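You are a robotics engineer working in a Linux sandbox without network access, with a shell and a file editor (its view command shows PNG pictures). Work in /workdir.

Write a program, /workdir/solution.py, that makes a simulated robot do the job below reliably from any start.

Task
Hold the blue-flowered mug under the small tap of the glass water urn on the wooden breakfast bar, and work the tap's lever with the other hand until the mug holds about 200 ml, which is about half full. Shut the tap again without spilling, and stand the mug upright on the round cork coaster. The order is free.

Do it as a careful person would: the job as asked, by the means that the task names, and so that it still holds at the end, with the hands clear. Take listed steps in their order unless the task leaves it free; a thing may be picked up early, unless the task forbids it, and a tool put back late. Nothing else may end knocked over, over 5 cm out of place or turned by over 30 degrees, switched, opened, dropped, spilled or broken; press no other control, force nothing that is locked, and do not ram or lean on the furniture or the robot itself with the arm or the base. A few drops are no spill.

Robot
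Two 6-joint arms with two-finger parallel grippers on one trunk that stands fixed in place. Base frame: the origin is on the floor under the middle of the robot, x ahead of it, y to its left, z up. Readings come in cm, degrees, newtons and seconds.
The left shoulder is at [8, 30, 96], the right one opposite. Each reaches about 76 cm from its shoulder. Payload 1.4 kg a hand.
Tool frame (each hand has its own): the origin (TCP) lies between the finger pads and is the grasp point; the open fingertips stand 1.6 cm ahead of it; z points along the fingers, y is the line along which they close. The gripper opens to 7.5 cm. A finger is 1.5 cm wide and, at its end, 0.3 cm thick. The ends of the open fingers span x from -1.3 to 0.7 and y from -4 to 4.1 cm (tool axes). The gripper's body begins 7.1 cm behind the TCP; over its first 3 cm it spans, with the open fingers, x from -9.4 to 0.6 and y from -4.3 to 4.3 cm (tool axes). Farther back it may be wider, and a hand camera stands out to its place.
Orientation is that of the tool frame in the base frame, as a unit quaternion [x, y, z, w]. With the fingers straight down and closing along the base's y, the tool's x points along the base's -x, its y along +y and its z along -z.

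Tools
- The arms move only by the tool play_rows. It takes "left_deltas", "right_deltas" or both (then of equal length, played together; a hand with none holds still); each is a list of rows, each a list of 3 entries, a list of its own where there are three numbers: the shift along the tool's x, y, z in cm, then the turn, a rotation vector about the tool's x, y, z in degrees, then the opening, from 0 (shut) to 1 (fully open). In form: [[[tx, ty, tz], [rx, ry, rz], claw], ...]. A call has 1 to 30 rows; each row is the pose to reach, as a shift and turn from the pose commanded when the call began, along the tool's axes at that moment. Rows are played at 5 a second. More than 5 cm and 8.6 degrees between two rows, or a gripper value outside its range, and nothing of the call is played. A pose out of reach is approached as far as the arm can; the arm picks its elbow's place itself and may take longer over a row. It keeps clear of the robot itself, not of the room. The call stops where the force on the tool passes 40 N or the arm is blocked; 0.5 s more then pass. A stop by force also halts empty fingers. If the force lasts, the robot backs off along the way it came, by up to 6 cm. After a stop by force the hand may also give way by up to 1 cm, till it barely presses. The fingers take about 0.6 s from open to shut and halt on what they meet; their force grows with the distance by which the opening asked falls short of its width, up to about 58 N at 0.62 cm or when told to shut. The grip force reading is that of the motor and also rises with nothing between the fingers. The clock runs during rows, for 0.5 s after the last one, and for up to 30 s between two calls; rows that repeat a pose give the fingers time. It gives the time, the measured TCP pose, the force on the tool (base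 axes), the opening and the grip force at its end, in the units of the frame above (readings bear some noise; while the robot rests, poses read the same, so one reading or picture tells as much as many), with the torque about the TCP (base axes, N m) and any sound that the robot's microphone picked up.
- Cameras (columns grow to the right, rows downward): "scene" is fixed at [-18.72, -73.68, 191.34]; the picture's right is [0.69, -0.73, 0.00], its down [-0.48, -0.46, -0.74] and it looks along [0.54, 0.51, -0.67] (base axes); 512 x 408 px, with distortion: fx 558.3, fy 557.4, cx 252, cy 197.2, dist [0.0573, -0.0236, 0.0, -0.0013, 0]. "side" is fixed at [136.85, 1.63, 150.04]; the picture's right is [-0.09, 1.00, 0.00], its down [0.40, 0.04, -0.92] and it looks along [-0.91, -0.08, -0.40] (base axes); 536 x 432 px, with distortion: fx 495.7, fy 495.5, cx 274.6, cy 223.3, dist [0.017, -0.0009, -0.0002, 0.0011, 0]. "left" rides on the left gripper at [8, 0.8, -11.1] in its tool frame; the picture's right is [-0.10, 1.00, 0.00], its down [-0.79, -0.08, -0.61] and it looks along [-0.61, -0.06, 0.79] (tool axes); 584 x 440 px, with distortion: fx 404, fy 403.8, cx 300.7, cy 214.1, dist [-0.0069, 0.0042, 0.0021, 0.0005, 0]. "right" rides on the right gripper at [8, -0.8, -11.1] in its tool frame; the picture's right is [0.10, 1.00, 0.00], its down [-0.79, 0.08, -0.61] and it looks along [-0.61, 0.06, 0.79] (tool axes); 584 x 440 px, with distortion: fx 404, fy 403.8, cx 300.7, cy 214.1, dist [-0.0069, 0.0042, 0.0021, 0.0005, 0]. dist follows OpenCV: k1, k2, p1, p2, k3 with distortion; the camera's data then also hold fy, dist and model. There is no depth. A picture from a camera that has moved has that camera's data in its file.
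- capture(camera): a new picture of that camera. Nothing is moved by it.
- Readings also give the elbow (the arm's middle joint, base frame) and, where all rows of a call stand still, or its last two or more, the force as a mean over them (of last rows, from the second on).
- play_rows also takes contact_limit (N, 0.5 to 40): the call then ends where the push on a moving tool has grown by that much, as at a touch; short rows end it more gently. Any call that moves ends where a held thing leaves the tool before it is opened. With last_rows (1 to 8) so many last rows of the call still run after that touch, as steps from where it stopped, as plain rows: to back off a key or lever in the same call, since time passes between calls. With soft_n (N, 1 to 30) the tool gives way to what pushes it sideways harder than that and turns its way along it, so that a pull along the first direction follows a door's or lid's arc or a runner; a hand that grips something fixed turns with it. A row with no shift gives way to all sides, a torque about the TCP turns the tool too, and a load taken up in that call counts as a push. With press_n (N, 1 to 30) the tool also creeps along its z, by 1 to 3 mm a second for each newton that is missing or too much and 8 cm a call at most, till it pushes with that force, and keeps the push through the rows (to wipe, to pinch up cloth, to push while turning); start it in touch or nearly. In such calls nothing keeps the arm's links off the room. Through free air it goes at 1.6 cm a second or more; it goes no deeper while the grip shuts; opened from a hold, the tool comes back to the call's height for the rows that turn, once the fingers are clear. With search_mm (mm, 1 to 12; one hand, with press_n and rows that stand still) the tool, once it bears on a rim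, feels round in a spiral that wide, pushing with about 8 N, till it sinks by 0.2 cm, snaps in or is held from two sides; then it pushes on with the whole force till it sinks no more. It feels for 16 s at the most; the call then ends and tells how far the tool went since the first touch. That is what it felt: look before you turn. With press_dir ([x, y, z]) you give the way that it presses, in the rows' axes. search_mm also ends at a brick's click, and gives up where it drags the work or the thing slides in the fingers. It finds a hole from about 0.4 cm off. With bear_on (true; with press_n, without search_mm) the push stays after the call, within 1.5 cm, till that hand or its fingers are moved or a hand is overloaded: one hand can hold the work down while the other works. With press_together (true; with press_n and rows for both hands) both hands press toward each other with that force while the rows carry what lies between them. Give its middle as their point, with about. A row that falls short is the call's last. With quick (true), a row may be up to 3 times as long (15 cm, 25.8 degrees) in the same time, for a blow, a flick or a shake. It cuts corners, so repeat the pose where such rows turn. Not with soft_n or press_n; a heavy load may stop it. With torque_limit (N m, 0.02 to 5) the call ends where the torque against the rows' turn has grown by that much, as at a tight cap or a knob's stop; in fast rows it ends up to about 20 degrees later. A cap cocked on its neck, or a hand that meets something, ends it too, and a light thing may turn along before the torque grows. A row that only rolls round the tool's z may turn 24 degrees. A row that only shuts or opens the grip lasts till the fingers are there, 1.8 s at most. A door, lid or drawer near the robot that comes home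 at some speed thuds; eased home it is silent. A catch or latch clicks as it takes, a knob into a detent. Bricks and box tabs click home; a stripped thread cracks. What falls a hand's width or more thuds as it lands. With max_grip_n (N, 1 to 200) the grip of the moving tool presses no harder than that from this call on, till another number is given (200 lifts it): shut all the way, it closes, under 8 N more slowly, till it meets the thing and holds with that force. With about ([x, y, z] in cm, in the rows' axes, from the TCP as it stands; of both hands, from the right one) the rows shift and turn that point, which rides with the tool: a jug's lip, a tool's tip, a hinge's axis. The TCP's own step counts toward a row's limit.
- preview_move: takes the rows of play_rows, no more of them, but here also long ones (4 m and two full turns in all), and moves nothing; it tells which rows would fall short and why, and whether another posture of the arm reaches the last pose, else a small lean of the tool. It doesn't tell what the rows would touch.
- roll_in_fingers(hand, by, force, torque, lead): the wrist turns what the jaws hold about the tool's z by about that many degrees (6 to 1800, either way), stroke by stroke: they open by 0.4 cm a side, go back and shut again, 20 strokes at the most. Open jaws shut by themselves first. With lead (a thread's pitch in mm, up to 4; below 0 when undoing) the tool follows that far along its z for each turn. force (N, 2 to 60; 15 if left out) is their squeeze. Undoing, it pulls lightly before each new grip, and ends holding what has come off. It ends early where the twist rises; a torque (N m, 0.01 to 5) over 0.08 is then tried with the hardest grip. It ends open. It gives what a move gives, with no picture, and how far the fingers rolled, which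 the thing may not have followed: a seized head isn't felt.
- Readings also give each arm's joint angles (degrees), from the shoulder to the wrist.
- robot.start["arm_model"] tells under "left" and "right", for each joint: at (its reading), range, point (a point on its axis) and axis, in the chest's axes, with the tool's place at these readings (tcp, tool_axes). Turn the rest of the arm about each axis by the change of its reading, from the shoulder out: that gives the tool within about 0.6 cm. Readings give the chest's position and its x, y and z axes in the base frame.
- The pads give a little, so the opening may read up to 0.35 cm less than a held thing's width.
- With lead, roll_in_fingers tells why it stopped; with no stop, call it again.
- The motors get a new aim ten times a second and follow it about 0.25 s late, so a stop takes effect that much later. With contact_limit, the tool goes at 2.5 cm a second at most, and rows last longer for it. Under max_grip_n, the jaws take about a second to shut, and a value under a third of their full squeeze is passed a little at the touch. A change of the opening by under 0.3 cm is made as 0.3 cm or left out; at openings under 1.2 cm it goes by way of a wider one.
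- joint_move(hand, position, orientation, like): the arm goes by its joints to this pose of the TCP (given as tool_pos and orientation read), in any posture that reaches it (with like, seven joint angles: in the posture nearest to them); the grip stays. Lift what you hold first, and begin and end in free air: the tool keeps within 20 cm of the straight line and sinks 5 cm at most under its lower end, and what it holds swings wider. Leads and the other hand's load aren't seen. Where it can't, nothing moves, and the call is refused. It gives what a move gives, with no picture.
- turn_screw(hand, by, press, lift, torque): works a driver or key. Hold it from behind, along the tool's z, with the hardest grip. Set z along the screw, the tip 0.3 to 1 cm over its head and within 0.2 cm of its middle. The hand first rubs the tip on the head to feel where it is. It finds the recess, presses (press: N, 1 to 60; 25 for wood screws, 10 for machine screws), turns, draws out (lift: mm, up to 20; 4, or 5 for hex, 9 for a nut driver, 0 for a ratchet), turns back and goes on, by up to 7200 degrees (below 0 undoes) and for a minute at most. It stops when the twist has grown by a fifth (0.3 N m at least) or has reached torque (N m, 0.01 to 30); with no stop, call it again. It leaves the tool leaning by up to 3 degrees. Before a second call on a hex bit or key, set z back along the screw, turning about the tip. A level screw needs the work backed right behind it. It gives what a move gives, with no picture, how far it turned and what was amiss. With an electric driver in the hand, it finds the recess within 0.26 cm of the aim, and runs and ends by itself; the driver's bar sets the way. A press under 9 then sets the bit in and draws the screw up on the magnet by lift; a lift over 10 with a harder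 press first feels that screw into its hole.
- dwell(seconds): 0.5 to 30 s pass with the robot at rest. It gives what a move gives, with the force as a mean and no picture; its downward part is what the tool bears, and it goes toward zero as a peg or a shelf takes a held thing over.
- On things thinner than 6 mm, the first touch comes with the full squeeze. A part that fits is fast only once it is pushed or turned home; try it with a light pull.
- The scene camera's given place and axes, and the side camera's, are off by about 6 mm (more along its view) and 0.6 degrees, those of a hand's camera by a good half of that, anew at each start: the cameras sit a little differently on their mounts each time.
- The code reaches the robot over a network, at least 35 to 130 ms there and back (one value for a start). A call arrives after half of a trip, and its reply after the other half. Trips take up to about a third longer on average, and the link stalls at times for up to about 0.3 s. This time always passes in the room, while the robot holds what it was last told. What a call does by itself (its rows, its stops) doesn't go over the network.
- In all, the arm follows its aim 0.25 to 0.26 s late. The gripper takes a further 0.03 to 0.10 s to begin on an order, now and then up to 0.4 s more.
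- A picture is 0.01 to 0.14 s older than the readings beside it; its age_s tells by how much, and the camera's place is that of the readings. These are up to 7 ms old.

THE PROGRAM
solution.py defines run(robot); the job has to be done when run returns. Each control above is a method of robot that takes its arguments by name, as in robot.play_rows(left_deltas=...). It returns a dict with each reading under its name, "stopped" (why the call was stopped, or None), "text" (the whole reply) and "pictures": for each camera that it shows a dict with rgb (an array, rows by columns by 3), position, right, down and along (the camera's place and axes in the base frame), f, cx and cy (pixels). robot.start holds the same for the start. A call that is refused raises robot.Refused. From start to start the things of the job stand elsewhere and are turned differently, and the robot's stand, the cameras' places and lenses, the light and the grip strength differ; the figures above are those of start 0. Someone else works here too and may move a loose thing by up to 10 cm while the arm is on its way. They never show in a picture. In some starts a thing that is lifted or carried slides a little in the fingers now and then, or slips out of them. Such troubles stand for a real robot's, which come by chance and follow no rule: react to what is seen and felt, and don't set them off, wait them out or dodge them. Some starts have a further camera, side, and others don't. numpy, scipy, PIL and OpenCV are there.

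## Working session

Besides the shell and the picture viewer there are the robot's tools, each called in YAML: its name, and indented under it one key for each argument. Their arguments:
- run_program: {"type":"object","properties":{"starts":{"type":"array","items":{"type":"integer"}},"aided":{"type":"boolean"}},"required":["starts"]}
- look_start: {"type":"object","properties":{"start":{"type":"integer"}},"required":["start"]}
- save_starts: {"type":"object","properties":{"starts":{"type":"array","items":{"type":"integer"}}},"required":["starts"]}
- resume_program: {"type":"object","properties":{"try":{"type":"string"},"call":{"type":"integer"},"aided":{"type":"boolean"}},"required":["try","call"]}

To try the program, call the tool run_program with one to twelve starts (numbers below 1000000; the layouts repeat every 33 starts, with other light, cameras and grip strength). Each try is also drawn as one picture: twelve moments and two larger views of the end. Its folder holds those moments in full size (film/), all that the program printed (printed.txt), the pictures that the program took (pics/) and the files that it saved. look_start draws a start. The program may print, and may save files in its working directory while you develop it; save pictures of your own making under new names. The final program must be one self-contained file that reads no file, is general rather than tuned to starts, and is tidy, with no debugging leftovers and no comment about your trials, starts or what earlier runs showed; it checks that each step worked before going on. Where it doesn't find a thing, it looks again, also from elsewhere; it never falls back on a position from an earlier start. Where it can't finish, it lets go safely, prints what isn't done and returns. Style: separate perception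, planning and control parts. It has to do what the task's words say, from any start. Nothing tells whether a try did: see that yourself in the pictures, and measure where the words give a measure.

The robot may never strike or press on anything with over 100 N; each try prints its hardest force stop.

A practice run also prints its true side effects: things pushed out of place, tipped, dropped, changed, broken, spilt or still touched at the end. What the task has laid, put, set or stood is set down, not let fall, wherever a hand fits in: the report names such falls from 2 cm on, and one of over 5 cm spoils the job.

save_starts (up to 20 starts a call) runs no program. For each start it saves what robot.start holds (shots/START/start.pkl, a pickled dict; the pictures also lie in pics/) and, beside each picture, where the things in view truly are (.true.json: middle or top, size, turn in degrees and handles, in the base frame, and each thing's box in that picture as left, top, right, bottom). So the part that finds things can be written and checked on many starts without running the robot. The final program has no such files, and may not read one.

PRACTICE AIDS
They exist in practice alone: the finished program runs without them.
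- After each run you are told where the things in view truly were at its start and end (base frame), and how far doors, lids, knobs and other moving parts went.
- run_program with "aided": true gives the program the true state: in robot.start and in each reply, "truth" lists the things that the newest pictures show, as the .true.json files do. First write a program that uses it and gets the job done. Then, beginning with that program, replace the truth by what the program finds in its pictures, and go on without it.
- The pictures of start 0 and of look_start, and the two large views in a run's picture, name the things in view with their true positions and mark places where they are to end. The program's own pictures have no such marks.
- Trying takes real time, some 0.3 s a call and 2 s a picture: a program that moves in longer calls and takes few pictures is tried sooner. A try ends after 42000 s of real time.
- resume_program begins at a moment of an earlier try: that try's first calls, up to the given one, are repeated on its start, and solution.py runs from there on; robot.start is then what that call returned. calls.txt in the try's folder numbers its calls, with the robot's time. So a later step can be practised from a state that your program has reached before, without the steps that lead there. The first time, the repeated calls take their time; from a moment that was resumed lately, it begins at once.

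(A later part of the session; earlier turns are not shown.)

```bash
cd /workdir && md5sum solution.py dev/solution_051.py && cat src/50_planning.py
```

```text
3b4c70a89b988bdc6312e15e33f390de  solution.py
3b4c70a89b988bdc6312e15e33f390de  dev/solution_051.py


# =====================================================================
# Planning: room, free moves and places to look from
# =====================================================================

OPENING = 4.4
RESTS = {side: frame((31.5, y, 110.0), hand_axes(0, 45)) for side, y in zip(SIDES, (41.0, -41.0))}


def other(side):
    return SIDES[1 - SIDES.index(side)]


def from_box(points, low, high):
    beyond = np.maximum(np.subtract(low, points), points - high)
    return np.linalg.norm(np.maximum(beyond, 0), axis=-1) + np.minimum(beyond.max(-1), 0)


def from_drum(points, radius, height):
    return from_box(np.stack([np.hypot(points[..., 0], points[..., 1]), points[..., 2]], -1), (-radius, 0), (radius, height))


def from_balls(centres, radii):
    """An obstacle made of balls."""
    return lambda points: (cdist(points.reshape(-1, 3), centres) - radii).min(1).reshape(points.shape[:-1])


@dataclass
class Scene:
    """Where things were last seen. The methods are obstacles: they tell how far points are from a thing."""
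    bar: Bar
    urn: np.ndarray
    coaster: np.ndarray
    mug: np.ndarray

    def from_furniture(self, points):
        slab = from_box(carry(inverse(self.bar.pose), points), (-200, -BAR_WIDTH / 2, -100), (0, BAR_WIDTH / 2, 0.3))
        return np.minimum(slab, from_drum(carry(inverse(self.urn), points) - URN_AXIS, STAND_RADIUS, GLASS_TOP))

    def from_tap(self, points):
        local = carry(inverse(self.urn), points)
        return np.minimum(from_box(local, (-3, -0.8, SPOUT[2]), (2.2, 0.8, LEVER_HEIGHT)),
                          from_box(local, (-1, -0.5, LEVER_HEIGHT - 0.5), (LEVER_LENGTH, 0.5, LEVER_HEIGHT + 0.5)))

    def from_mug(self, points):
        local = carry(inverse(self.mug), points)
        return np.minimum(from_drum(local, MUG_RIM, MUG_HEIGHT), from_box(local, (0, -0.6, 2.0), (8.2, 0.6, 9.5)))


def clearance(arm, q, obstacles, gap=OPENING):
    centres, radii = arm.balls(q, gap)
    return np.min([(obstacle(centres) - radii).min(-1) for obstacle in obstacles], 0)


def strain(slack, room):
    """0 for an arm at ease; it rises towards joint limits and obstacles, and is infinite too near them."""
    value = sum(np.maximum(0, lack) ** 2 for lack in ((14 - slack) / 6, (7 - slack) / 1.5, (3.5 - room) / 1.5))
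    return np.where((slack > 2) & (room > 0.5), value, np.inf)


def strain_at(arm, poses, obstacles, gap=OPENING, less_slack=0.0, less_room=0.0):
    """The strain of an arm at tool poses, where it may do with less slack and less room than usual."""
    q = arm.joints(poses)
    slack, room = arm.slack(q) + less_slack, np.zeros(q.shape[:-1])
    if (slack > 2).any():
        room[slack > 2] = clearance(arm, q[slack > 2], obstacles, gap) + less_room
    return strain(slack, room)


def travel(a, b):
    return np.linalg.norm((a - b) * (1, 1, 0.7, 0.4, 0.4, 0.3), axis=-1)


def way_back(previous, node):
    """The nodes of a shortest path, from its source to the node."""
    nodes = [node]
    while previous[nodes[-1]] >= 0:
        nodes.append(previous[nodes[-1]])
    return nodes[::-1]


def plan_route(arm, start, goal, rest, obstacles, gap):
    """Joint angles at the corners of a way for the empty hand, drawing back or rising where it has to."""
    ends, dodges = [start, goal, rest], ((5, 0), (12, 0), (0, 6), (6, 6), (13, 8), (5, 16))
    poses = ends + [shifted(drawn_back(end, back), up * UP) for end in ends for back, up in dodges]
    q = arm.joints(np.array(poses))
    a, b = np.triu_indices(len(q), 1)
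    steps = q[a, None] + (q[b] - q[a])[:, None] * np.linspace(0, 1, 30)[:, None]
    room, slack = clearance(arm, steps, obstacles, gap), arm.slack(steps)
    tightest = min(1.0, room[0, 0] - 0.3, room[0, -1] - 0.3)
    free = (room.min(1) > tightest) & (slack.min(1) > min(1.0, slack[0, 0] - 0.5, slack[0, -1] - 0.5))
    cost = 4 + travel(q[a], q[b]) * (1 + (np.maximum(0, 4 - room) ** 2).mean(1))
    graph = sparse.csr_matrix((cost[free], (a[free], b[free])), shape=(len(q), len(q)))
    far, previous = dijkstra(graph, directed=False, indices=0, return_predecessors=True)
    if np.isinf(far[1]):
        raise NoWay("there is no free way for the hand")
    return q[way_back(previous, 1)]


def plan_vantages(arm, camera, near, target, obstacles, screens, distance, elevation):
    """Tool poses from which the camera sees the target past the screens and the fingers, one a bearing, best first."""
    azimuths, rises, spans = np.meshgrid(np.arange(0, 360, 15.0), elevation + np.arange(-14, 8, 7.0),
                                         distance * np.array([0.9, 1.05, 1.25, 1.5]), indexing="ij")
    facing = turn(2, azimuths + 90) @ turn(0, -90 - rises)
    eyes = target - spans[..., None] * facing[..., 2]
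    cameras = frame(eyes[..., None, :], facing[..., None, :, :] @ turn(2, np.arange(0, 360, 15.0)) @ turn(0, -13.0))
    poses = cameras @ inverse(camera)
    sights = target + (eyes - target)[..., None, :] * np.linspace(0.1, 1, 19)[:, None]
    hidden = np.maximum(0, 3.5 - np.min([screen(sights).min(-1) for screen in screens], 0))
    cost = np.where(hidden < 3, hidden ** 2, np.inf) + ((rises - elevation) / 6) ** 2 + (4 * (spans / distance - 1)) ** 2
    cost = cost[..., None] + strain_at(arm, poses, obstacles) + travel(arm.joints(poses), near) / 25
    cost, poses = cost.reshape(len(cost), -1), poses.reshape(len(cost), -1, 4, 4)
    return [poses[k, cost[k].argmin()] for k in np.argsort(cost.min(1)) if np.isfinite(cost[k].min())]


# =====================================================================
# Planning: grips, the station at the tap, and the mug's way
# =====================================================================

LIFT = 1.6
FILL_SPOT = np.array([3.1, 0.0, LIFT])
STAND_BERTH = 4.5  # a carried mug's rim is nearly as high as the urn's stand and could catch under it
TAP_BERTH = 1.5  # a touch may open the lever
YAWS = np.arange(0, 360, 15.0)
HANDLE_SPOT = (7.15, 0.0, 7.25)  # the pads lie on the handle's upper bend
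PINCH_HEIGHTS = {50: 7.6, 62: 8.8, 74: 9.65}  # by the hand's pitch: as deep as the finger fits into the mug
HOVER, STAND_OFF = 3.2, 9.0  # how far short of a grasp the hand stops to look


@dataclass(frozen=True)
class Grip:
    """A hold on the mug: by the handle (flank 0), or by the wall at the rim to the hand's left (1) or right (-1)."""
    side: str
    pitch: float
    flank: int = 0
    heading: float = 180.0  # the hand's, counted from the handle's bearing

    def tool(self):
        """The tool's pose in the mug's frame."""
        if self.flank == 0:
            return frame(HANDLE_SPOT, hand_axes(self.heading, self.pitch))
        place = (1.0, 3.5 * self.flank, PINCH_HEIGHTS[self.pitch])
        return frame(axes=turn(2, self.heading)) @ frame(place, turn(0, -5.0 * self.flank) @ hand_axes(0, self.pitch))

    def short_of(self, grasp, cm):
        """A pose some way behind the grasp, with the fingertips clear of the rim."""
        rise = MUG_HEIGHT + 2.4 - PINCH_HEIGHTS[self.pitch] if self.flank else 0.25 * cm
        return shifted(grasp, rise * UP - cm * unit(grasp[..., :3, 2] * (1, 1, 0)))

    def fits(self):
        """Whether the handle is where this grip needs it."""
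        return self.heading == 180 if self.flank == 0 else abs(wrap(self.heading + 100 * self.flank)) > 50

    def risk(self):
        return 1.5 + (self.pitch - 50) / 5 if self.flank else abs(self.pitch - 55) / 10 + ((self.heading - 180) / 4) ** 2


HANDLE_GRIPS = [Grip(side, pitch) for side in SIDES for pitch in (45, 55, 65)]
RIM_GRIPS = [Grip(side, pitch, flank, 0.0) for side in SIDES for pitch in PINCH_HEIGHTS for flank in (1, -1)]


def within_reach(arm, grip, mug, furniture):
    """The grip on a standing mug; one on the handle is turned aside where the arm can hardly get there otherwise."""
    def effort(turned):
        grasp = mug @ turned.tool()
        approach = np.array([grasp, turned.short_of(grasp, HOVER)])
        return strain_at(arm, approach, [furniture], less_slack=4.0, less_room=1.0).max() + turned.risk()

    skews = [0] if grip.flank else sorted(range(-25, 26, 5), key=abs)
    return min((replace(grip, heading=grip.heading + skew) for skew in skews), key=effort)


@dataclass
class Station:
    """How the one hand holds the mug under the tap and the other turns the lever."""
    grip: Grip
    yaw: float  # the handle's bearing in the urn's frame
    pitch: float
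    angle: float

    def mug(self, urn):
        return urn @ frame(FILL_SPOT, turn(2, self.yaw))

    def lever(self, urn, angle):
        """The tool's pose on the lever when that stands open by the angle."""
        return urn @ frame(axes=turn(2, angle)) @ frame((3.3, 0.0, LEVER_HEIGHT + 0.25), hand_axes(180, self.pitch))


def plan_station(arms, scene):
    """The easiest station; the hand nearer the coaster is preferred for the mug."""
    best = (np.inf, None)
    yaws = np.arange(-120, 121, 5.0)
    for grip, pitch, angle in itertools.product(HANDLE_GRIPS, (60, 70, 80, 90), (35, 27, 20)):
        holder, worker = arms[grip.side], arms[other(grip.side)]
        station = Station(grip, yaws, pitch, angle)
        turning = station.lever(scene.urn, np.linspace(-3, angle, 5))
        turning = np.concatenate([turning, drawn_back(turning[:1], 5.0)])
        cost = strain_at(worker, turning, [scene.from_furniture], 3.0).max()
        if np.isfinite(cost):
            centres, radii = worker.balls(worker.joints(turning), 2.0)
            swept = from_balls(centres.reshape(-1, 3), np.tile(radii, len(turning)))
            cost = cost + strain_at(holder, station.mug(scene.urn) @ grip.tool(),
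                                    [scene.from_furniture, scene.from_tap, swept], 1.0)
            cost += grip.risk() + abs(pitch - 80) / 10 + (35 - angle) / 8
            cost += 5 * (np.linalg.norm(holder.base - scene.coaster) > np.linalg.norm(worker.base - scene.coaster))
            if cost.min() < best[0]:
                best = (cost.min(), replace(station, yaw=yaws[cost.argmin()]))
    if best[1] is None:
        raise Trouble("the hands cannot both reach the tap")
    note("   station", best)
    return best[1]


class Roadmap:
    """The ways in which the mug can be carried over the bar, set down and taken again by either hand.

    Its nodes are (grip, the hand's heading from the handle, place, the mug's yaw) for a held mug, then (place, yaw)
    for a standing one. Place 0 and yaw 0 are the mug's present ones, and place 1 is the goal.
    misses counts for each grip how often it has just failed to take the mug.
    """

    def __init__(self, arms, scene, goal, full, misses):
        self.scene, self.misses = scene, misses
        self.grips = HANDLE_GRIPS + RIM_GRIPS
        places = carry(scene.urn, grid(FILL_SPOT[0] + 3.5 * np.r_[-8:6, 0.5], 3.5 * np.r_[-10:11])).reshape(-1, 3)
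        places = places[(scene.bar.inset(places) > 1.0) & (scene.from_furniture(places + 6 * UP) > MUG_RIM + 1)
                        & (np.linalg.norm(places - scene.coaster, axis=1) > COASTER_RADIUS + MUG_FOOT)]
        self.places = np.vstack([scene.mug[:3, 3], goal, places])
        self.places[:, 2] = scene.urn[2, 3]
        self.yaws = bearing(scene.mug[:3, 0]) + YAWS
        carrying, changing = np.moveaxis(np.array([self.costs(arms, grip, full) for grip in self.grips]), 1, 0)
        self.held = np.arange(carrying.size, dtype=np.int32).reshape(carrying.shape)
        self.standing = carrying.size + self.held[0, 0]
        spans = cdist(self.places, self.places)
        off_coaster = np.linalg.norm(self.places - scene.coaster, axis=1)
        reach = np.where(off_coaster < COASTER_RADIUS + MUG_FOOT, 12.0, 5.2)
        reach[0] = max(reach[0], spans[0, 2:].min() + 2.5)
        a, b = np.nonzero(np.triu(spans < np.maximum(reach, reach[:, None])))
        edges = [(self.held, np.broadcast_to(self.standing, self.held.shape), changing)]
        for step in (-1, 0, 1):
            length = np.hypot(spans[a, b], 2.5 * step)[:, None].astype(np.float32) + 0.01
            cost = length * (carrying[:, :, a] + np.roll(carrying, step, -1)[:, :, b]) / 2
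            edges.append((self.held[:, :, a], np.roll(self.held, step, -1)[:, :, b], cost))
        first, second, cost = (np.concatenate([edge[k][np.isfinite(edge[2])] for edge in edges]) for k in range(3))
        self.graph = sparse.csr_matrix((cost, (first, second)), shape=(self.standing.max() + 1,) * 2)

    def costs(self, arms, grip, full):
        """What a centimetre of carrying costs with the grip, and what taking or leaving the mug does."""
        scene, arm, idle = self.scene, arms[grip.side], arms[other(grip.side)]
        obstacles = [scene.from_furniture, lambda points: scene.from_tap(points) - TAP_BERTH,
                     from_balls(*idle.balls(idle.joints(RESTS[other(grip.side)]), OPENING))]
        mugs = frame(self.places[:, None], turn(2, self.yaws))
        grasps, first_grip = mugs @ grip.tool(), within_reach(arm, grip, mugs[0, 0], scene.from_furniture)
        grasps[0, 0] = mugs[0, 0] @ first_grip.tool()
        inset, off_stand = scene.bar.inset(self.places), scene.from_furniture(self.places + MUG_HEIGHT * UP) - MUG_RIM
        hazard = (np.maximum(0, 5 - inset) ** 2 + np.maximum(0, STAND_BERTH - off_stand) ** 2) / 2
        hazard += 3 * (off_stand < 3.3) * (grip.flank != 0)  # the free handle could strike a leg
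        carrying = 1 + strain_at(arm, shifted(grasps, LIFT * UP), obstacles, 1.0) + hazard[:, None]
        approach = np.array([grasps, grip.short_of(grasps, HOVER), grip.short_of(grasps, STAND_OFF)])
        changing = np.array([strain_at(arm, poses, obstacles) for poses in approach]).max(0)
        last_resort = 20 + strain_at(arm, approach[:, 0], obstacles, less_slack=np.array([[4], [4], [20]]), less_room=1.0)
        changing[0] = np.minimum(changing[0], last_resort.max(0))
        changing[0, 0] += first_grip.risk() - grip.risk()
        changing = 40 + 15 * (changing + grip.risk() + 10 * (full and grip.flank != 0))
        changing[2:] += 15 * np.maximum(0, 7 - inset[2:, None])
        changing[2:][(inset[2:] < 4.5) | (np.linalg.norm(self.places[2:] - scene.coaster, axis=1) < 9.5)] = np.inf
        carrying[0] = np.minimum(carrying[0], 20)
        costs = np.full((2, len(YAWS)) + carrying.shape, np.inf, np.float32)
        for k, heading in enumerate(YAWS):
            turned = replace(grip, heading=heading)
            if turned.fits():
                costs[:, k] = np.roll([carrying, changing], -k if grip.flank else 0, -1)
                costs[1, k, 0] += 40 * self.misses[turned] * (self.misses[turned] - 1)
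        return costs

    def nodes(self, grip):
        """The nodes of a mug held with the grip, by place and yaw."""
        kind = self.grips.index(replace(grip, heading=0.0) if grip.flank else grip)
        return self.held[kind, list(YAWS).index(grip.heading)]

    def first_leg(self, grip, goals):
        """From the present grip (None for a standing mug) towards the cheapest of the goal nodes.

        Returns the grip for the first leg, the mug's poses along it, and whether it ends at the goal.
        """
        source = self.standing[0, 0] if grip is None else self.nodes(grip)[0, 0]
        far, previous = dijkstra(self.graph, directed=False, indices=source, return_predecessors=True)
        goals = np.ravel(goals)
        if np.isinf(far[goals].min()):
            raise NoWay("the hands have no way to bring the mug there")
        way = way_back(previous, goals[far[goals].argmin()])
        legs = [list(nodes) for held, nodes in itertools.groupby(way, lambda node: node < self.held.size) if held]
        kinds, headings, places, yaws = np.unravel_index(legs[0], self.held.shape)
        note("   legs", round(far[goals].min()), [(lambda k, h, p, y: (self.grips[k[0]].side[0], self.grips[k[0]].pitch, self.grips[k[0]].flank, int(YAWS[h[0]]), self.places[p[-1], :2].round().tolist(), round(wrap(self.yaws[y[-1]]))))(*np.unravel_index(leg, self.held.shape)) for leg in legs])
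        poses = frame(self.places[places], turn(2, self.yaws[yaws]))
        return replace(self.grips[kinds[0]], heading=YAWS[headings[0]]), list(poses), len(legs) == 1
```

```bash
cd /workdir && cat src/60_control.py src/67_tap_control.py; cat dev/t92.py; cat dev/log.py
```

```text
# =====================================================================
# Control: the arms
# =====================================================================

FULL_GAP = 7.5
ROW, CALL_END = 0.2, 0.6  # seconds that a row takes, and that pass after a call's last one
LONGEST_LEAD = 7.0  # an arm that trails its command by much more counts as blocked


class Hand:
    """One hand. Poses are true poses; the command leads them by what the soft joints give to load and friction."""

    def __init__(self, body, side):
        self.body, self.side, self.arm = body, side, body.rig.arms[side]
        self.opening = FULL_GAP
        self.centre = np.zeros(3)  # of the weight borne, in the tool frame
        self.start_anew()

    def start_anew(self):
        """Takes the present pose for the commanded one, as the robot does after a stop."""
        self.weight, self.arm.bend = 0.0, np.zeros(6)
        self.goal, self.wanted = self.pose, self.joints
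        self.trim, self.drift = np.zeros(6), np.zeros(6)
        self.aim, self.aim_known = read_pose(self.body.reading, self.side), False

    @property
    def pose(self):
        return self.arm.true(read_pose(self.body.reading, self.side))

    @property
    def joints(self):
        return self.arm.joints(self.pose)

    @property
    def gap(self):
        return self.body.reading[f"{self.side}_finger_gap"]

    @property
    def twist(self):
        """The torque on the tool about the vertical."""
        return self.body.reading[f"{self.side}_ft_torque"][2]

    @property
    def balls(self):
        return self.arm.balls(self.joints, self.gap)

    def command(self, pose):
        """The next pose to command so that the tool goes to this one."""
        arm = self.arm
        self.goal = arm.attainable(pose)
        q = arm.joints(self.goal)
        self.drift = np.clip(self.drift + (q + self.trim - self.wanted) / 0.2, -1, 1)
        self.wanted = q + self.trim
        sag = arm.sag(self.goal, self.weight, self.centre)
        arm.bend = sag * (0, 0, 0, -0.28, -0.28, -0.28)
        lead = self.trim + sag + self.drift * arm.friction(q)
        far = apart(arm.pose(q + lead - arm.bend), self.goal)[0]
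        return arm.as_read(q + lead * LONGEST_LEAD / max(far, LONGEST_LEAD))

    def commands(self, poses, weight=None):
        """Commands for a pose a row, while the weight borne changes evenly to the one given."""
        weights = np.linspace(self.weight, self.weight if weight is None else weight, len(poses) + 1)[1:]
        return [self.command(pose) for pose, self.weight in zip(poses, weights)]

    def rows(self, aims):
        """Commanded poses in the robot's own terms."""
        return [[step[:3, 3].tolist(), rotvec(step[:3, :3]).tolist(), self.opening / FULL_GAP]
                for step in inverse(self.aim) @ aims]

    def follow(self, poses, weight=None):
        self.body.play({self.side: self.commands(poses, weight)})

    def sweep(self, corners):
        """Poses, one a row, along straight lines between joint angles."""
        self.trim[:] = 0
        poses = []
        for a, b in zip(corners, corners[1:]):
            fine = self.arm.pose(np.linspace(a, b, 21))
            rows = 20 * max(max(far / 3.2, angle / 6.5) for far, angle in map(apart, fine, fine[1:]))
            poses += list(self.arm.pose(np.linspace(a, b, int(rows) + 2))[1:])
        return poses + poses[-1:]

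    def reach(self, goal, cm=1.2, within=0.25, weight=None):
        """Goes straight to the goal, and takes up what friction leaves of the move."""
        goal = self.arm.attainable(goal)
        self.follow(between(self.goal, goal, cm, 4.0) + [goal], weight)
        for _ in range(4):
            far, angle = apart(self.pose, goal)
            lead = apart(self.aim, read_pose(self.body.reading, self.side))[0]
            if (far < within and angle < 1.2) or lead > LONGEST_LEAD - 0.5:
                return
            error = self.arm.joints(goal) - self.joints
            self.trim = np.clip(self.trim + np.clip(error, -1, 1) * (np.abs(error) > 0.1), -2.5, 2.5)
            self.follow([goal] * 2)

    def unload(self, goal):
        """Goes to the goal while all that the command has been given for the load fades away."""
        commands = []
        for rows_left in range(6, 0, -1):
            self.weight -= self.weight / rows_left
            self.trim -= self.trim / rows_left
            commands.append(self.command(goal))
        self.body.play({self.side: commands})

    def fingers(self, opening):
        self.opening = opening
        self.body.play({self.side: [self.aim] * 2})
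        return self.gap


class Body:
    """The link to the robot: it plays rows for the hands and takes pictures."""

    def __init__(self, robot):
        self.robot, self.rig, self.reading = robot, Rig(robot.start), robot.start
        self.hands = {side: Hand(self, side) for side in SIDES}
        self.fixed_cameras = [name for name in self.rig.mounts if name not in SIDES]
        self.scene = None

    @property
    def clock(self):
        return self.reading["clock"]

    def play(self, commands):
        """Plays one commanded pose a row for each hand named."""
        rows = {}
        for side, poses in commands.items():
            rows[side] = [self.hands[side].aim]
            for pose in poses:
                rows[side] += between(rows[side][-1], pose, 4.8, 8.4)
        count = max(map(len, rows.values()))
        for first in range(1, count, 30):
            aims = {side: np.array(poses + poses[-1:] * count)[first:min(first + 30, count)] for side, poses in rows.items()}
            try:
                self.reading = self.robot.play_rows(**{f"{side}_deltas": self.hands[side].rows(aims[side]) for side in aims})
            except self.robot.Refused as refusal:
                raise Trouble(f"a move was refused ({refusal})") from refusal
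            for side in aims:
                self.hands[side].aim = aims[side][-1]
            why = self.reading["stopped"] or next((key for key in self.reading if "out of reach" in key), None)
            if why:
                for hand in self.hands.values():
                    hand.start_anew()
                raise Trouble(f"a move ended early ({why})")

    def look(self, name):
        """A new picture, with what the arms and the urn hide in it."""
        picture = self.robot.capture(camera=name)["pictures"][name]
        view = self.rig.view(name, picture, self.hands[name].gap if name in SIDES else None)
        for side in SIDES:
            if side != name:
                view.cover_balls(*self.hands[side].balls)
        if self.scene:
            hide_behind_urn(view, self.scene.urn)
        return view

    def fixed_looks(self):
        return [self.look(name) for name in self.fixed_cameras]

    def obstacles(self, side):
        return [self.scene.from_furniture, self.scene.from_tap, self.scene.from_mug, from_balls(*self.hands[other(side)].balls)]

    def go(self, side, goal):
        """Takes an empty hand to the goal, round whatever is in the way."""
        hand = self.hands[side]
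        if apart(hand.goal, goal) > (0.1, 0.1):
            route = plan_route(hand.arm, hand.goal, goal, RESTS[side], self.obstacles(side), max(hand.gap, hand.opening))
            hand.follow(hand.sweep(route))

    def rest(self, side):
        """Takes an empty hand out of the way; where it comes to stand tells where its command lies."""
        hand = self.hands[side]
        self.go(side, RESTS[side])
        if not hand.aim_known:
            hand.aim, hand.aim_known = hand.aim @ inverse(hand.goal) @ hand.pose, True

    def vantages(self, side, target, distance, elevation):
        obstacles, hand = self.obstacles(side), self.hands[side]
        return plan_vantages(hand.arm, self.rig.camera(side), hand.joints, target, obstacles,
                             [obstacles[0], obstacles[-1]], distance, elevation)

    def visit(self, side, target, distance, elevation, count):
        """Takes a hand to some vantages on the target, one after the other."""
        for vantage in self.vantages(side, target, distance, elevation)[:count]:
            try:
                self.go(side, vantage)
            except NoWay:
                continue
            yield vantage


# =====================================================================
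# Control: looking round
# =====================================================================

# For the left hand, and mirrored for the right: place, heading, pitch, roll and opening.
FIRST_TOUR = [((36, 38, 120), 20, 50, 95, FULL_GAP), ((34, 18, 122), 0, 55, 105, 0), ((34, 28, 134), -5, 70, 110, 0),
              ((36, 24, 116), -10, 42, 45, FULL_GAP), ((36, 26, 118), -35, 55, 0, FULL_GAP),
              ((34, 26, 117), 0, 42, -75, 0), ((34, 34, 118), -15, 50, 75, 0)]
SECOND_TOUR = [((36, 44, 122), 5, 58, 90, FULL_GAP), ((35, 20, 127), 10, 64, 100, 0), ((36, 22, 119), -20, 52, 60, 0),
               ((38, 32, 119), -25, 52, 10, 0), ((32, 30, 120), -5, 55, 95, 0)]


def mirrored(side, place, heading, pitch, roll):
    sign = 1 if side == "left" else -1
    return frame(np.multiply(place, (1, sign, 1)), hand_axes(sign * heading, pitch, sign * roll))


def raise_hands(body):
    """Draws both hands back from the bar and lifts them over it."""
    commands = {}
    for side, hand in body.hands.items():
        y = hand.pose[1, 3]
        corners = [hand.pose, frame((28, y, 90), hand.pose[:3, :3]), frame((28, y, 104), hand_axes(0, 20)),
                   mirrored(side, (30, 34, 116), 0, 50, 30)]
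        commands[side] = hand.commands(smoothed(corners, 3.0, 6.0, 1))
    body.play(commands)


def tour(body, stops):
    """Pictures from both hands at each of the stops."""
    views = []
    for *where, opening in stops:
        commands = {}
        for side, hand in body.hands.items():
            hand.opening = opening
            commands[side] = hand.commands(hand.sweep([hand.joints, hand.arm.joints(mirrored(side, *where))]))
        body.play(commands)
        views += [body.look(side) for side in SIDES]
    return views


def survey(body):
    """Calibrates the arms and cameras, and finds the things of the job."""
    views = []
    raise_hands(body)
    for stops in (FIRST_TOUR, SECOND_TOUR):
        fresh = tour(body, stops) + body.fixed_looks()
        views += fresh
        pairs = matched_sights(views)
        if not pairs or min(body.rig.calibrate(views, pairs).values()) < 30:
            continue
        bar = find_bar(views, pairs)
        urn = find_urn(views, bar) if bar else None
        if urn is None:
            continue
        for view in fresh:
            hide_behind_urn(view, urn)
        coaster, mug = find_coaster(fresh, bar), find_mug(fresh, bar)
        if coaster is not None and mug is not None:
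            body.scene = Scene(bar, urn, coaster, mug)
            for hand in body.hands.values():
                hand.goal = hand.pose
            return
    raise Trouble("the urn, the mug and the coaster were not all found")


def search(body, find, last_place, free_sides):
    """Looks for a thing all over the bar, from more and more places, till it is found."""
    for turn_number in range(4):
        views = []
        for side in free_sides:
            vantages = body.vantages(side, last_place, 38.0, 40.0)
            if vantages:
                body.go(side, vantages[2 * turn_number % len(vantages)])
                views.append(body.look(side))
                body.rest(side)
        found = find(views + body.fixed_looks(), body.scene.bar)
        if found is not None:
            return found
    raise Trouble("a thing is not to be seen on the bar")


# =====================================================================
# Control: working the tap
# =====================================================================

TARGET, TOLERANCE = 200.0, 10.0
FIRST_POUR, BLIND_POUR = 100.0, 45.0
DEAD_ANGLE = 3.0  # no water runs below this
USUAL_FLOW = 0.31  # ml a second for each degree beyond it
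STOP_TWIST = 0.4  # N m, clearly more than the lever's friction


class Filler:
    """Fills the held mug in a few pours, looking at the water and learning the flow between them."""

    def __init__(self, carrier):
        self.carrier, self.body, self.scene = carrier, carrier.body, carrier.scene
        self.urn = self.scene.urn  # as the lever hand's camera sees it
        self.station = None
        self.dose = 0.0  # degrees beyond the dead angle, times seconds
        self.flow = USUAL_FLOW
        self.on_lever = self.tap_lost = False

    @property
    def hand(self):
        return self.body.hands[other(self.station.grip.side)]

    def inspect(self):
        """Looks at tap and mug together and brings the mug under the spout; returns the lever's angle and the water seen."""
        body, carrier, side = self.body, self.carrier, self.hand.side
        carrier.check_hold()
        if abs(self.scene.mug[2, 3] - carrier.lifted(self.scene.mug)[2, 3]) > 0.5:
            carrier.hold_at(carrier.lifted(self.scene.mug))
        for _ in body.visit(side, carry(self.scene.mug, MUG_HEIGHT * UP), 24.0, 50.0, 5):
            for _ in range(3):
                view = body.look(side)
                urn, mug = fit_urn([view], self.urn), fit_mug_afar(view, self.scene.mug)
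                if urn is None or mug is None:
                    break
                self.urn = urn
                error = (carry(urn, FILL_SPOT) - carry(mug, MUG_HEIGHT * UP)) * (1, 1, 0)
                if np.linalg.norm(error) < 0.8:
                    return lever_angle(view, urn), water_in(view, mug)
                carrier.hold_at(carrier.lifted(shifted(self.scene.mug, error)))
        self.tap_lost = True
        raise Trouble("the mug is not seen under the tap")

    def take_lever(self, angle):
        """Grips the lever, which has been seen open by the angle; returns the hand's heading at which it is shut."""
        hand = self.hand
        hand.opening = 3.0
        self.body.go(hand.side, drawn_back(self.station.lever(self.urn, angle), 4.5))
        view = self.body.look(hand.side)
        urn = fit_urn([view], self.urn, turned=0.7, shift=0.5, height=0.4)
        self.urn = self.urn if urn is None else urn
        if angle:
            angle = lever_angle(view, self.urn)
            self.body.go(hand.side, drawn_back(self.station.lever(self.urn, angle), 4.5))
        grasp = self.station.lever(self.urn, angle)
        hand.reach(drawn_back(grasp, 3.5), within=0.4)
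        self.on_lever = True
        hand.reach(grasp, cm=0.8, within=0.3)
        if not EMPTY_GAP < hand.fingers(0.0) < WIDEST_GAP:
            self.tap_lost = True
            raise Trouble("the fingers missed the lever")
        return self.heading() - angle

    def leave_lever(self):
        if self.on_lever:
            self.hand.fingers(3.0)
            self.hand.follow(between(self.hand.goal, drawn_back(self.hand.goal, 5.0), 1.0, 4.0))
            self.on_lever = False

    def heading(self):
        """The hand's heading, counted from the shut lever's."""
        return wrap(bearing(self.hand.pose[:3, 2]) - bearing(-self.urn[:3, 0]))

    def swing(self, start, end, rows):
        self.hand.follow([self.station.lever(self.urn, angle) for angle in np.linspace(start, end, rows + 1)[1:]])

    def shut(self, stop, lag):
        """Turns the lever back to the given heading, and on till its stop is felt; returns the time when the flow ended."""
        ended = self.body.clock
        for extra in (1.5, 2.7, 3.9, 5.1):
            now = self.heading()
            with suppress(Trouble):
                self.swing(now, stop - lag - extra, max(int((now - stop) / 7), 0) + 2)
            if now > stop + DEAD_ANGLE:
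                ended = self.body.clock
            if self.heading() < stop + 0.7 and self.hand.twist > STOP_TWIST:
                break
        return ended

    def pour(self, volume):
        """Opens the tap for as long as the volume takes, while the holding arm takes up the weight."""
        body, carrier, holder = self.body, self.carrier, self.carrier.hand
        stop = self.take_lever(0)
        carrier.check_hold()
        angle = asked = float(np.clip(DEAD_ANGLE + volume / self.flow / 2.5, 10.0, self.station.angle))
        rows, opened = int(asked / 7) + 2, body.clock
        try:
            self.swing(0.0, asked, rows)
            opened, angle = body.clock, self.heading() - stop
            flow = self.flow * max(angle - DEAD_ANGLE, 0.4 * asked)
            while (left := volume / flow - (body.clock - opened) - rows * ROW - CALL_END) > CALL_END and holder.gap > EMPTY_GAP:
                count = int(np.clip(round((left - CALL_END) / ROW), 1, 20))
                poured = flow * (body.clock - opened + count * ROW + CALL_END + rows * ROW / 2)
                holder.follow([holder.goal] * count, carrier.weight + WATER_WEIGHT * poured)
        finally:
            ended = self.shut(stop, float(np.clip(asked - angle, 0.0, 3.0)))
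            dose = max(angle - DEAD_ANGLE, 0.0) * (ended - opened)
            self.dose += dose
            carrier.water += self.flow * dose
        self.leave_lever()

    def fill(self):
        body, carrier, scene = self.body, self.carrier, self.scene
        if self.tap_lost:
            self.urn = scene.urn = search(body, find_urn, carry(scene.urn, SPOUT), SIDES)
            self.tap_lost = False
        self.station = plan_station(body.rig.arms, scene)
        body.rest(self.hand.side)
        carrier.bring(self.station.mug(scene.urn), self.station.grip)
        for _ in range(10):
            angle, water = self.inspect()
            if self.dose and angle:
                self.shut(self.take_lever(angle), 1.0)
                self.leave_lever()
                continue
            seen = water is not None and 0.4 < water / max(carrier.water, 1.0) < 2.5
            if seen:
                carrier.water, self.flow = water, water / self.dose
            if carrier.water > TARGET - TOLERANCE:
                body.rest(self.hand.side)
                skew = (scene.mug[:3, 3] - carry(scene.urn, FILL_SPOT)) * (1, 1, 0)
                scene.urn = shifted(scene.urn, skew)  # as the holding arm has found it
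                return
            missing = TARGET - carrier.water
            self.pour(missing if seen else min(missing, BLIND_POUR if self.dose else FIRST_POUR))
        raise Trouble("the mug does not fill")
import glob,re,numpy as np
num=lambda s:[float(x) for x in re.findall(r'-?\d+\.?\d*',s)]
for f in sorted(glob.glob('/workdir/runs/049*/out.txt')):
    full=False; G=[]; g=None; pours=0
    for l in open(f):
        if 'pick_up' in l:
            m=re.search(r"side='(.).*pitch=(\d+), flank=(-?\d)",l); g=dict(k=m.group(1)+m.group(2),fl=int(m.group(3)),s=[],gap=None,seat=None,full=pours>=2 or '043' in f); G.append(g)
        if ' pour ' in l: pours+=1; g['s'].append('P')
        if g and g['gap'] is None and ' 0.0 gap' in l: g['gap']=num(l.split('gap')[1])[0]
        elif g and g['gap'] and g['seat'] is None and 'fit_mug' in l: g['seat']=num(l.split(']')[1])[2:]
        if g and 'pattern' in l: g['s'].append(round(num(l)[1]))
    for g in G:
        if 1: print(f.split('/')[-2],g['k'],g['fl'],'F' if g['full'] else ' ',g['gap'],g['seat'],*g['s'])


import pickle, time, traceback
np.set_printoptions(precision=2, suppress=True, linewidth=200, legacy="1.25")
_OUT = open("out.txt", "w"); _R = []
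def note(*a):
    _OUT.write(" ".join(str(x) for x in a) + "\n"); _OUT.flush()
class Rec:
    def __init__(self, robot):
        self._r = robot; self.start = robot.start; self.Refused = robot.Refused; self.log = [("start", robot.start)]; self.clock = 0; self.marks = []
        self.truth = {t["name"]: t for t in robot.start.get("truth") or []}; self.fresh = set()
    def __getattr__(self, name):
        def call(**kw):
            s = dict(getattr(self._r, name)(**kw)); s["_kw"] = kw
            self.log.append(("cap:" if name == "capture" else name, s)); self.clock = s.get("clock", self.clock)
            self.fresh = {t["name"] for t in s.get("truth") or []}
            self.truth.update({t["name"]: t for t in s.get("truth") or []})
            if s.get("stopped"): note("STOP", len(self.log) - 1, s["stopped"])
            snd = [f"{k}: {v}" for k, v in s.items() if "sound" in k or "hear" in k or "out of reach" in k]
            if snd: note("SOUND", len(self.log) - 1, snd)
            return s
        return call
def _truths():
    r = _R[0]; out = ""
    if "floral mug" in r.fresh:
        t = r.truth["floral mug"]; out += f" TRUE mug {np.array(t['centre']) - 2.0 * level(t['yaw']) - (0, 0, 5)} yaw {t['yaw']} tilt {t.get('tilt')}"
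    if "water filter urn tap" in r.fresh: out += f" lever {r.truth['water filter urn tap']['now']}"
    return out
def _wrap(cls, name, after=None):
    f = getattr(cls, name)
    def g(self, *a, **k):
        r = _R[0]
        if not after: note(f"#{len(r.log) - 1} [{r.clock:.1f}] {name}", *[x for x in a if isinstance(x, (str, float, Grip))])
        out = f(self, *a, **k)
        if after: note(f"  #{len(r.log) - 1} [{r.clock:.1f}] {name}", after(self, out, *a, **k))
        return out
    setattr(cls, name, g)
def _pm(m): return f"{m[:3, 3]} yaw {bearing(m[:3, 0]):.0f} tilt {np.degrees(np.arccos(min(1, m[2, 2]))):.1f}"
for _n in ("pick_up", "carry_along", "set_down", "stand_on_coaster", "find_mug_again"): _wrap(Carrier, _n)
for _n in ("inspect", "take_lever", "pour", "shut"): _wrap(Filler, _n)
def _look(b, v, name):
    r = _R[0]; r.marks.append((len(r.log) - 1, name, v.pose.copy(), None if b.scene is None else (b.scene.mug.copy(), b.scene.coaster.copy(), b.scene.urn.copy()), {s: h.balls for s, h in b.hands.items()}))
    return name + (_truths() if b.scene else "")
_wrap(Body, "look", _look)
_wrap(Carrier, "sight", lambda c, o, *a, **k: _pm(c.scene.mug))
_wrap(Carrier, "check_hold", lambda c, o: _pm(c.scene.mug) + f" floor {c.floor:.2f} in hand {(c.grip.tool() @ c.in_hand)[:3, 3]} {rotvec((c.grip.tool() @ c.in_hand)[:3, :3])}")
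_wrap(Carrier, "coaster_in", lambda c, o, v: f"{o} mug {c.scene.mug[:3, 3]} TRUE {_R[0].truth.get('cork coaster', {}).get('centre')}")
_wrap(Hand, "reach", lambda h, o, goal, **k: f"{h.side} err {h.pose[:3, 3] - goal[:3, 3]} {apart(h.pose, goal)[1]:.1f} trim {h.trim}")
_wrap(Hand, "fingers", lambda h, o, x: f"{h.side} {x} gap {o} F {h.body.reading[h.side + '_contact_force']} off {h.pose[:3, 3] - h.goal[:3, 3]}")
_wrap(Filler, "swing", lambda f, o, a, b, n: f"{a:.1f} -> {b:.1f} got {f.heading():.1f} T {f.body.reading[f.hand.side + '_ft_torque']} F {f.body.reading[f.hand.side + '_contact_force']}")
_wrap(Filler, "inspect", lambda f, o: f"{o} expected {f.carrier.water:.0f} dose {f.dose:.0f} urn {_pm(f.urn)}")
_wrap(Rig, "calibrate", lambda r, o, *a: f"{o} {[r.arms[s].offsets for s in SIDES]}")
_B = []
_wrap(Body, "__init__", lambda b, o, r: _B.append(b))
_print = print
def print(*a): note("PRINT", *a); _print(*a)
_run = run
def run(robot):
    r = Rec(robot); _R[:] = [r]
    try:
        _run(r)
    except Exception:
        note(traceback.format_exc()); raise
    finally:
        b = _B[0]
        note("END", r.clock, len(r.log), sum(t == "cap:" for t, _ in r.log))
        pickle.dump(r.log, open("log.pkl", "wb"))
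        pickle.dump(dict(off={s: b.rig.arms[s].offsets for s in SIDES}, mounts=b.rig.mounts, marks=r.marks, bar=b.scene and b.scene.bar.pose), open("rig.pkl", "wb"))
```

```bash
cd /workdir && ls runs | grep -E '^05[0-2]' | tr '\n' ' '; echo; grep -nE "pick_up|check_hold|pour|PRINT|SOUND|set_down|STOP|carry_along" runs/051_start415/printed.txt | head; ls runs/051_start415; cat runs/051_start415/printed.txt; sed -e 's/049/049/' dev/t92.py > /tmp/t.py; python3 /tmp/t.py
```

```text
050_start400 050_start401 050_start402 050_start403 050_start404 050_start405 050_start406 050_start407 050_start408 050_start409 050_start410 050_start411 051_start412 051_start413 051_start414 051_start415 051_start416 051_start417 051_start418 051_start419 051_start420 051_start421 051_start422 051_start423 052_start269 
calls.txt
film
film.png
pics
printed.txt
solution.py
Could not fill the mug this time, as the mug is not where it was.
Could not fill the mug this time, as the mug has slipped.
Could not fill the mug this time, as the mug has slipped.
Could not fill the mug this time, as a move ended early (stopped in row 10 (right hand): the held thing left the tool; the commanded pose is now the measured one).
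Could not stand it on the coaster this time, as a move ended early (stopped in row 9 (right hand): the held thing left the tool; the commanded pose is now the measured one).
The mug stands on the coaster with about 205 ml of water.
049_start269 r50 -1   None None
049_start269 r50 -1   1.0 [-0.08, -0.13, -0.08] 0 0 0
049_start269 l55 0   0.8 [-0.15, 0.01, -0.02] 0 0 0 0 P 0 0 P 0 0 0 -1 0 0 0
049_start286 r55 0   0.81 [-0.04, -0.05, -0.02] 0 0
049_start286 l55 0   0.81 [-0.11, -0.05, -0.01] 0
049_start286 l55 0   0.79 [-0.1, -0.04, -0.0] 0 0 3 3 P 0 0 P 0 0 0 0 4 3
049_start301 r55 0   0.82 [-0.18, -0.15, -0.05] 0 0 0
049_start301 l65 0   0.79 [-0.09, 0.27, 0.05] 1 0 0 0 P 0 0 P 0 0 0 0 0 0
049_start305 r50 1   1.1 [0.02, 0.02, -0.14] -5 0 -6
049_start305 r65 0   0.8 [0.22, 0.06, 0.01] 0 0 2 0 P 0 0 P 0 3 0 4 0
049_start305 l65 0 F 0.82 [0.01, 0.29, -0.01] 0 1 0 0 0
049_start307 r74 1   0.99 [-0.06, -0.02, -0.03] -4 -3
049_start307 r62 1   0.9 [0.15, 0.19, -0.13] 0
049_start307 r74 1   0.87 [0.21, 0.09, 0.01] -2 0 0
049_start307 l50 -1   1.19 [0.11, 0.06, -0.1] 0 -1
049_start307 r65 0   0.81 [-0.18, -0.01, -0.04] 0 0
049_start307 r65 0   0.81 [-0.19, -0.25, 0.0] 0 0 0 P 0 0 P 0 0 0 0 0
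049_start307 l55 0 F 0.81 [-0.09, 0.05, -0.01] 0 0 0 0 0 0
049_start311 r55 0   None None
049_start311 r55 0   0.81 [-0.1, -0.06, 0.05] 1
049_start311 r55 0   0.81 [-0.06, -0.23, 0.04] 0 4 0
049_start311 l55 0   0.81 [-0.19, 0.05, -0.04] 0
049_start311 l55 0   0.81 [-0.13, 0.01, -0.03] 4 0 0 0 P 0 1 P 0 0 0 0 3 0 0 0
049_start313 r50 -1   1.12 [-0.16, 0.15, -0.05] 1
049_start313 r50 -1   0.97 [0.09, 0.05, -0.01] -1 0 0
049_start313 r50 -1   1.21 [0.02, -0.03, -0.05] -2 0
049_start313 r50 -1   1.08 [0.12, -0.1, -0.07] 0 0 0
049_start313 l55 0   0.79 [0.0, 0.19, -0.03] 0 0 3 0 0 P 0 0 P 0 0 0 0 0 -1 0
049_start315 r50 -1   1.04 [0.18, -0.27, -0.11] 0 0 0 0
049_start315 l55 0   0.8 [-0.04, -0.02, 0.0] 0 0 0
049_start315 r65 0   0.8 [-0.02, -0.05, -0.02] 0 0 0 0 P -1 0 P 0 6 P 0 1 5 2
049_start315 r55 0 F 0.8 [0.03, -0.1, -0.0]
049_start315 r55 0 F 0.8 [-0.04, 0.17, -0.04] 0 0 0
049_start315 l55 0 F 0.8 [-0.09, 0.02, -0.01] 0 0 0 0 5 0 0
049_start316 r50 1   1.12 [-0.14, 0.33, -0.11] -1 0 0
049_start316 r50 1   1.06 [-0.54, 0.19, -0.1] -1 0
049_start316 r65 0   0.81 [-0.11, -0.03, -0.06] 0 0 0 P 0 0 P 0 0 P 0 0 0 0 0 0 0
049_start316 l55 0 F 0.81 [-0.04, -0.0, 0.01] 0 0 0 0 0
049_start318 r50 -1   1.16 [-0.03, -0.05, -0.11] 0 -1 0 0
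049_start318 l55 0   0.79 [-0.17, 0.0, 0.03] 0 0 0
049_start318 r65 0   0.79 [-0.04, -0.01, -0.02] 0 0 -1 1 P 0 0 P 0 5 1 1 0 0
049_start318 l55 0 F 0.82 [-0.13, -0.0, 0.01] 0 0 0 0
049_start326 r50 1   1.02 [-0.18, 0.1, -0.15] 0 0
049_start326 r55 0   0.8 [-0.23, -0.01, -0.04] 0 0 0
049_start326 l65 0   0.8 [-0.13, 0.01, 0.04] 0 0 0 0 P 0 0 P 0 0 3 2 0 0 4 18
049_start326 l65 0 F 0.83 [-0.09, 0.09, 0.11] 0 0 0 0
049_start330 r50 1   1.0 [0.24, -0.19, -0.06] 0 0 0 0 0
049_start330 l65 0   0.79 [0.2, -0.11, 0.01] 0 0 2 0 P 0 0 P 0 0 0 0 0 0 0 0 0 0
```

```bash
cd /workdir && ls runs/052*; grep RESULT runs/052*/printed.txt
```

```text
calls.txt
film
film.png
log.pkl
out.txt
pics
printed.txt
rig.pkl
solution.py
RESULT 7.15 7.25 70 0.82 [array([ 0.05, -0.12, -0.19]), -0.3, -0.5, -0.4]
RESULT 6.8 7.25 70 0.82 [array([ 0.21, -0.14, -0.12]), -0.2, -0.4, -1.4]
RESULT 6.8 7.7 70 0.83 [array([ 1.08,  0.01, -1.07]), -8.2, -13.3, -13.4]
RESULT 7.15 7.7 70 0.82 [array([ 1.29, -0.07, -1.11]), -7.9, 'the mug has slid too far in the fingers']
RESULT 7.15 6.9 70 0.82 [array([-0.04,  0.07,  0.13]), -0.1, -0.1, -0.2]
RESULT 7.15 7.25 75 0.82 [array([ 1.32,  0.04, -1.46]), -10.4, 'the mug has slipped']
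RESULT 6.8 7.25 75 0.83 [array([ 0.75, -0.02, -1.02]), -6.6, 'the mug has slid too far in the fingers']
RESULT 6.8 7.7 75 0.83 [array([ 1.17, -0.07, -1.29]), -9.6, -12.9, -12.9]
RESULT 7.15 7.7 75 0.82 [array([ 1.71, -0.1 , -1.36]), -13.9, 'the mug has slid too far in the fingers']
```

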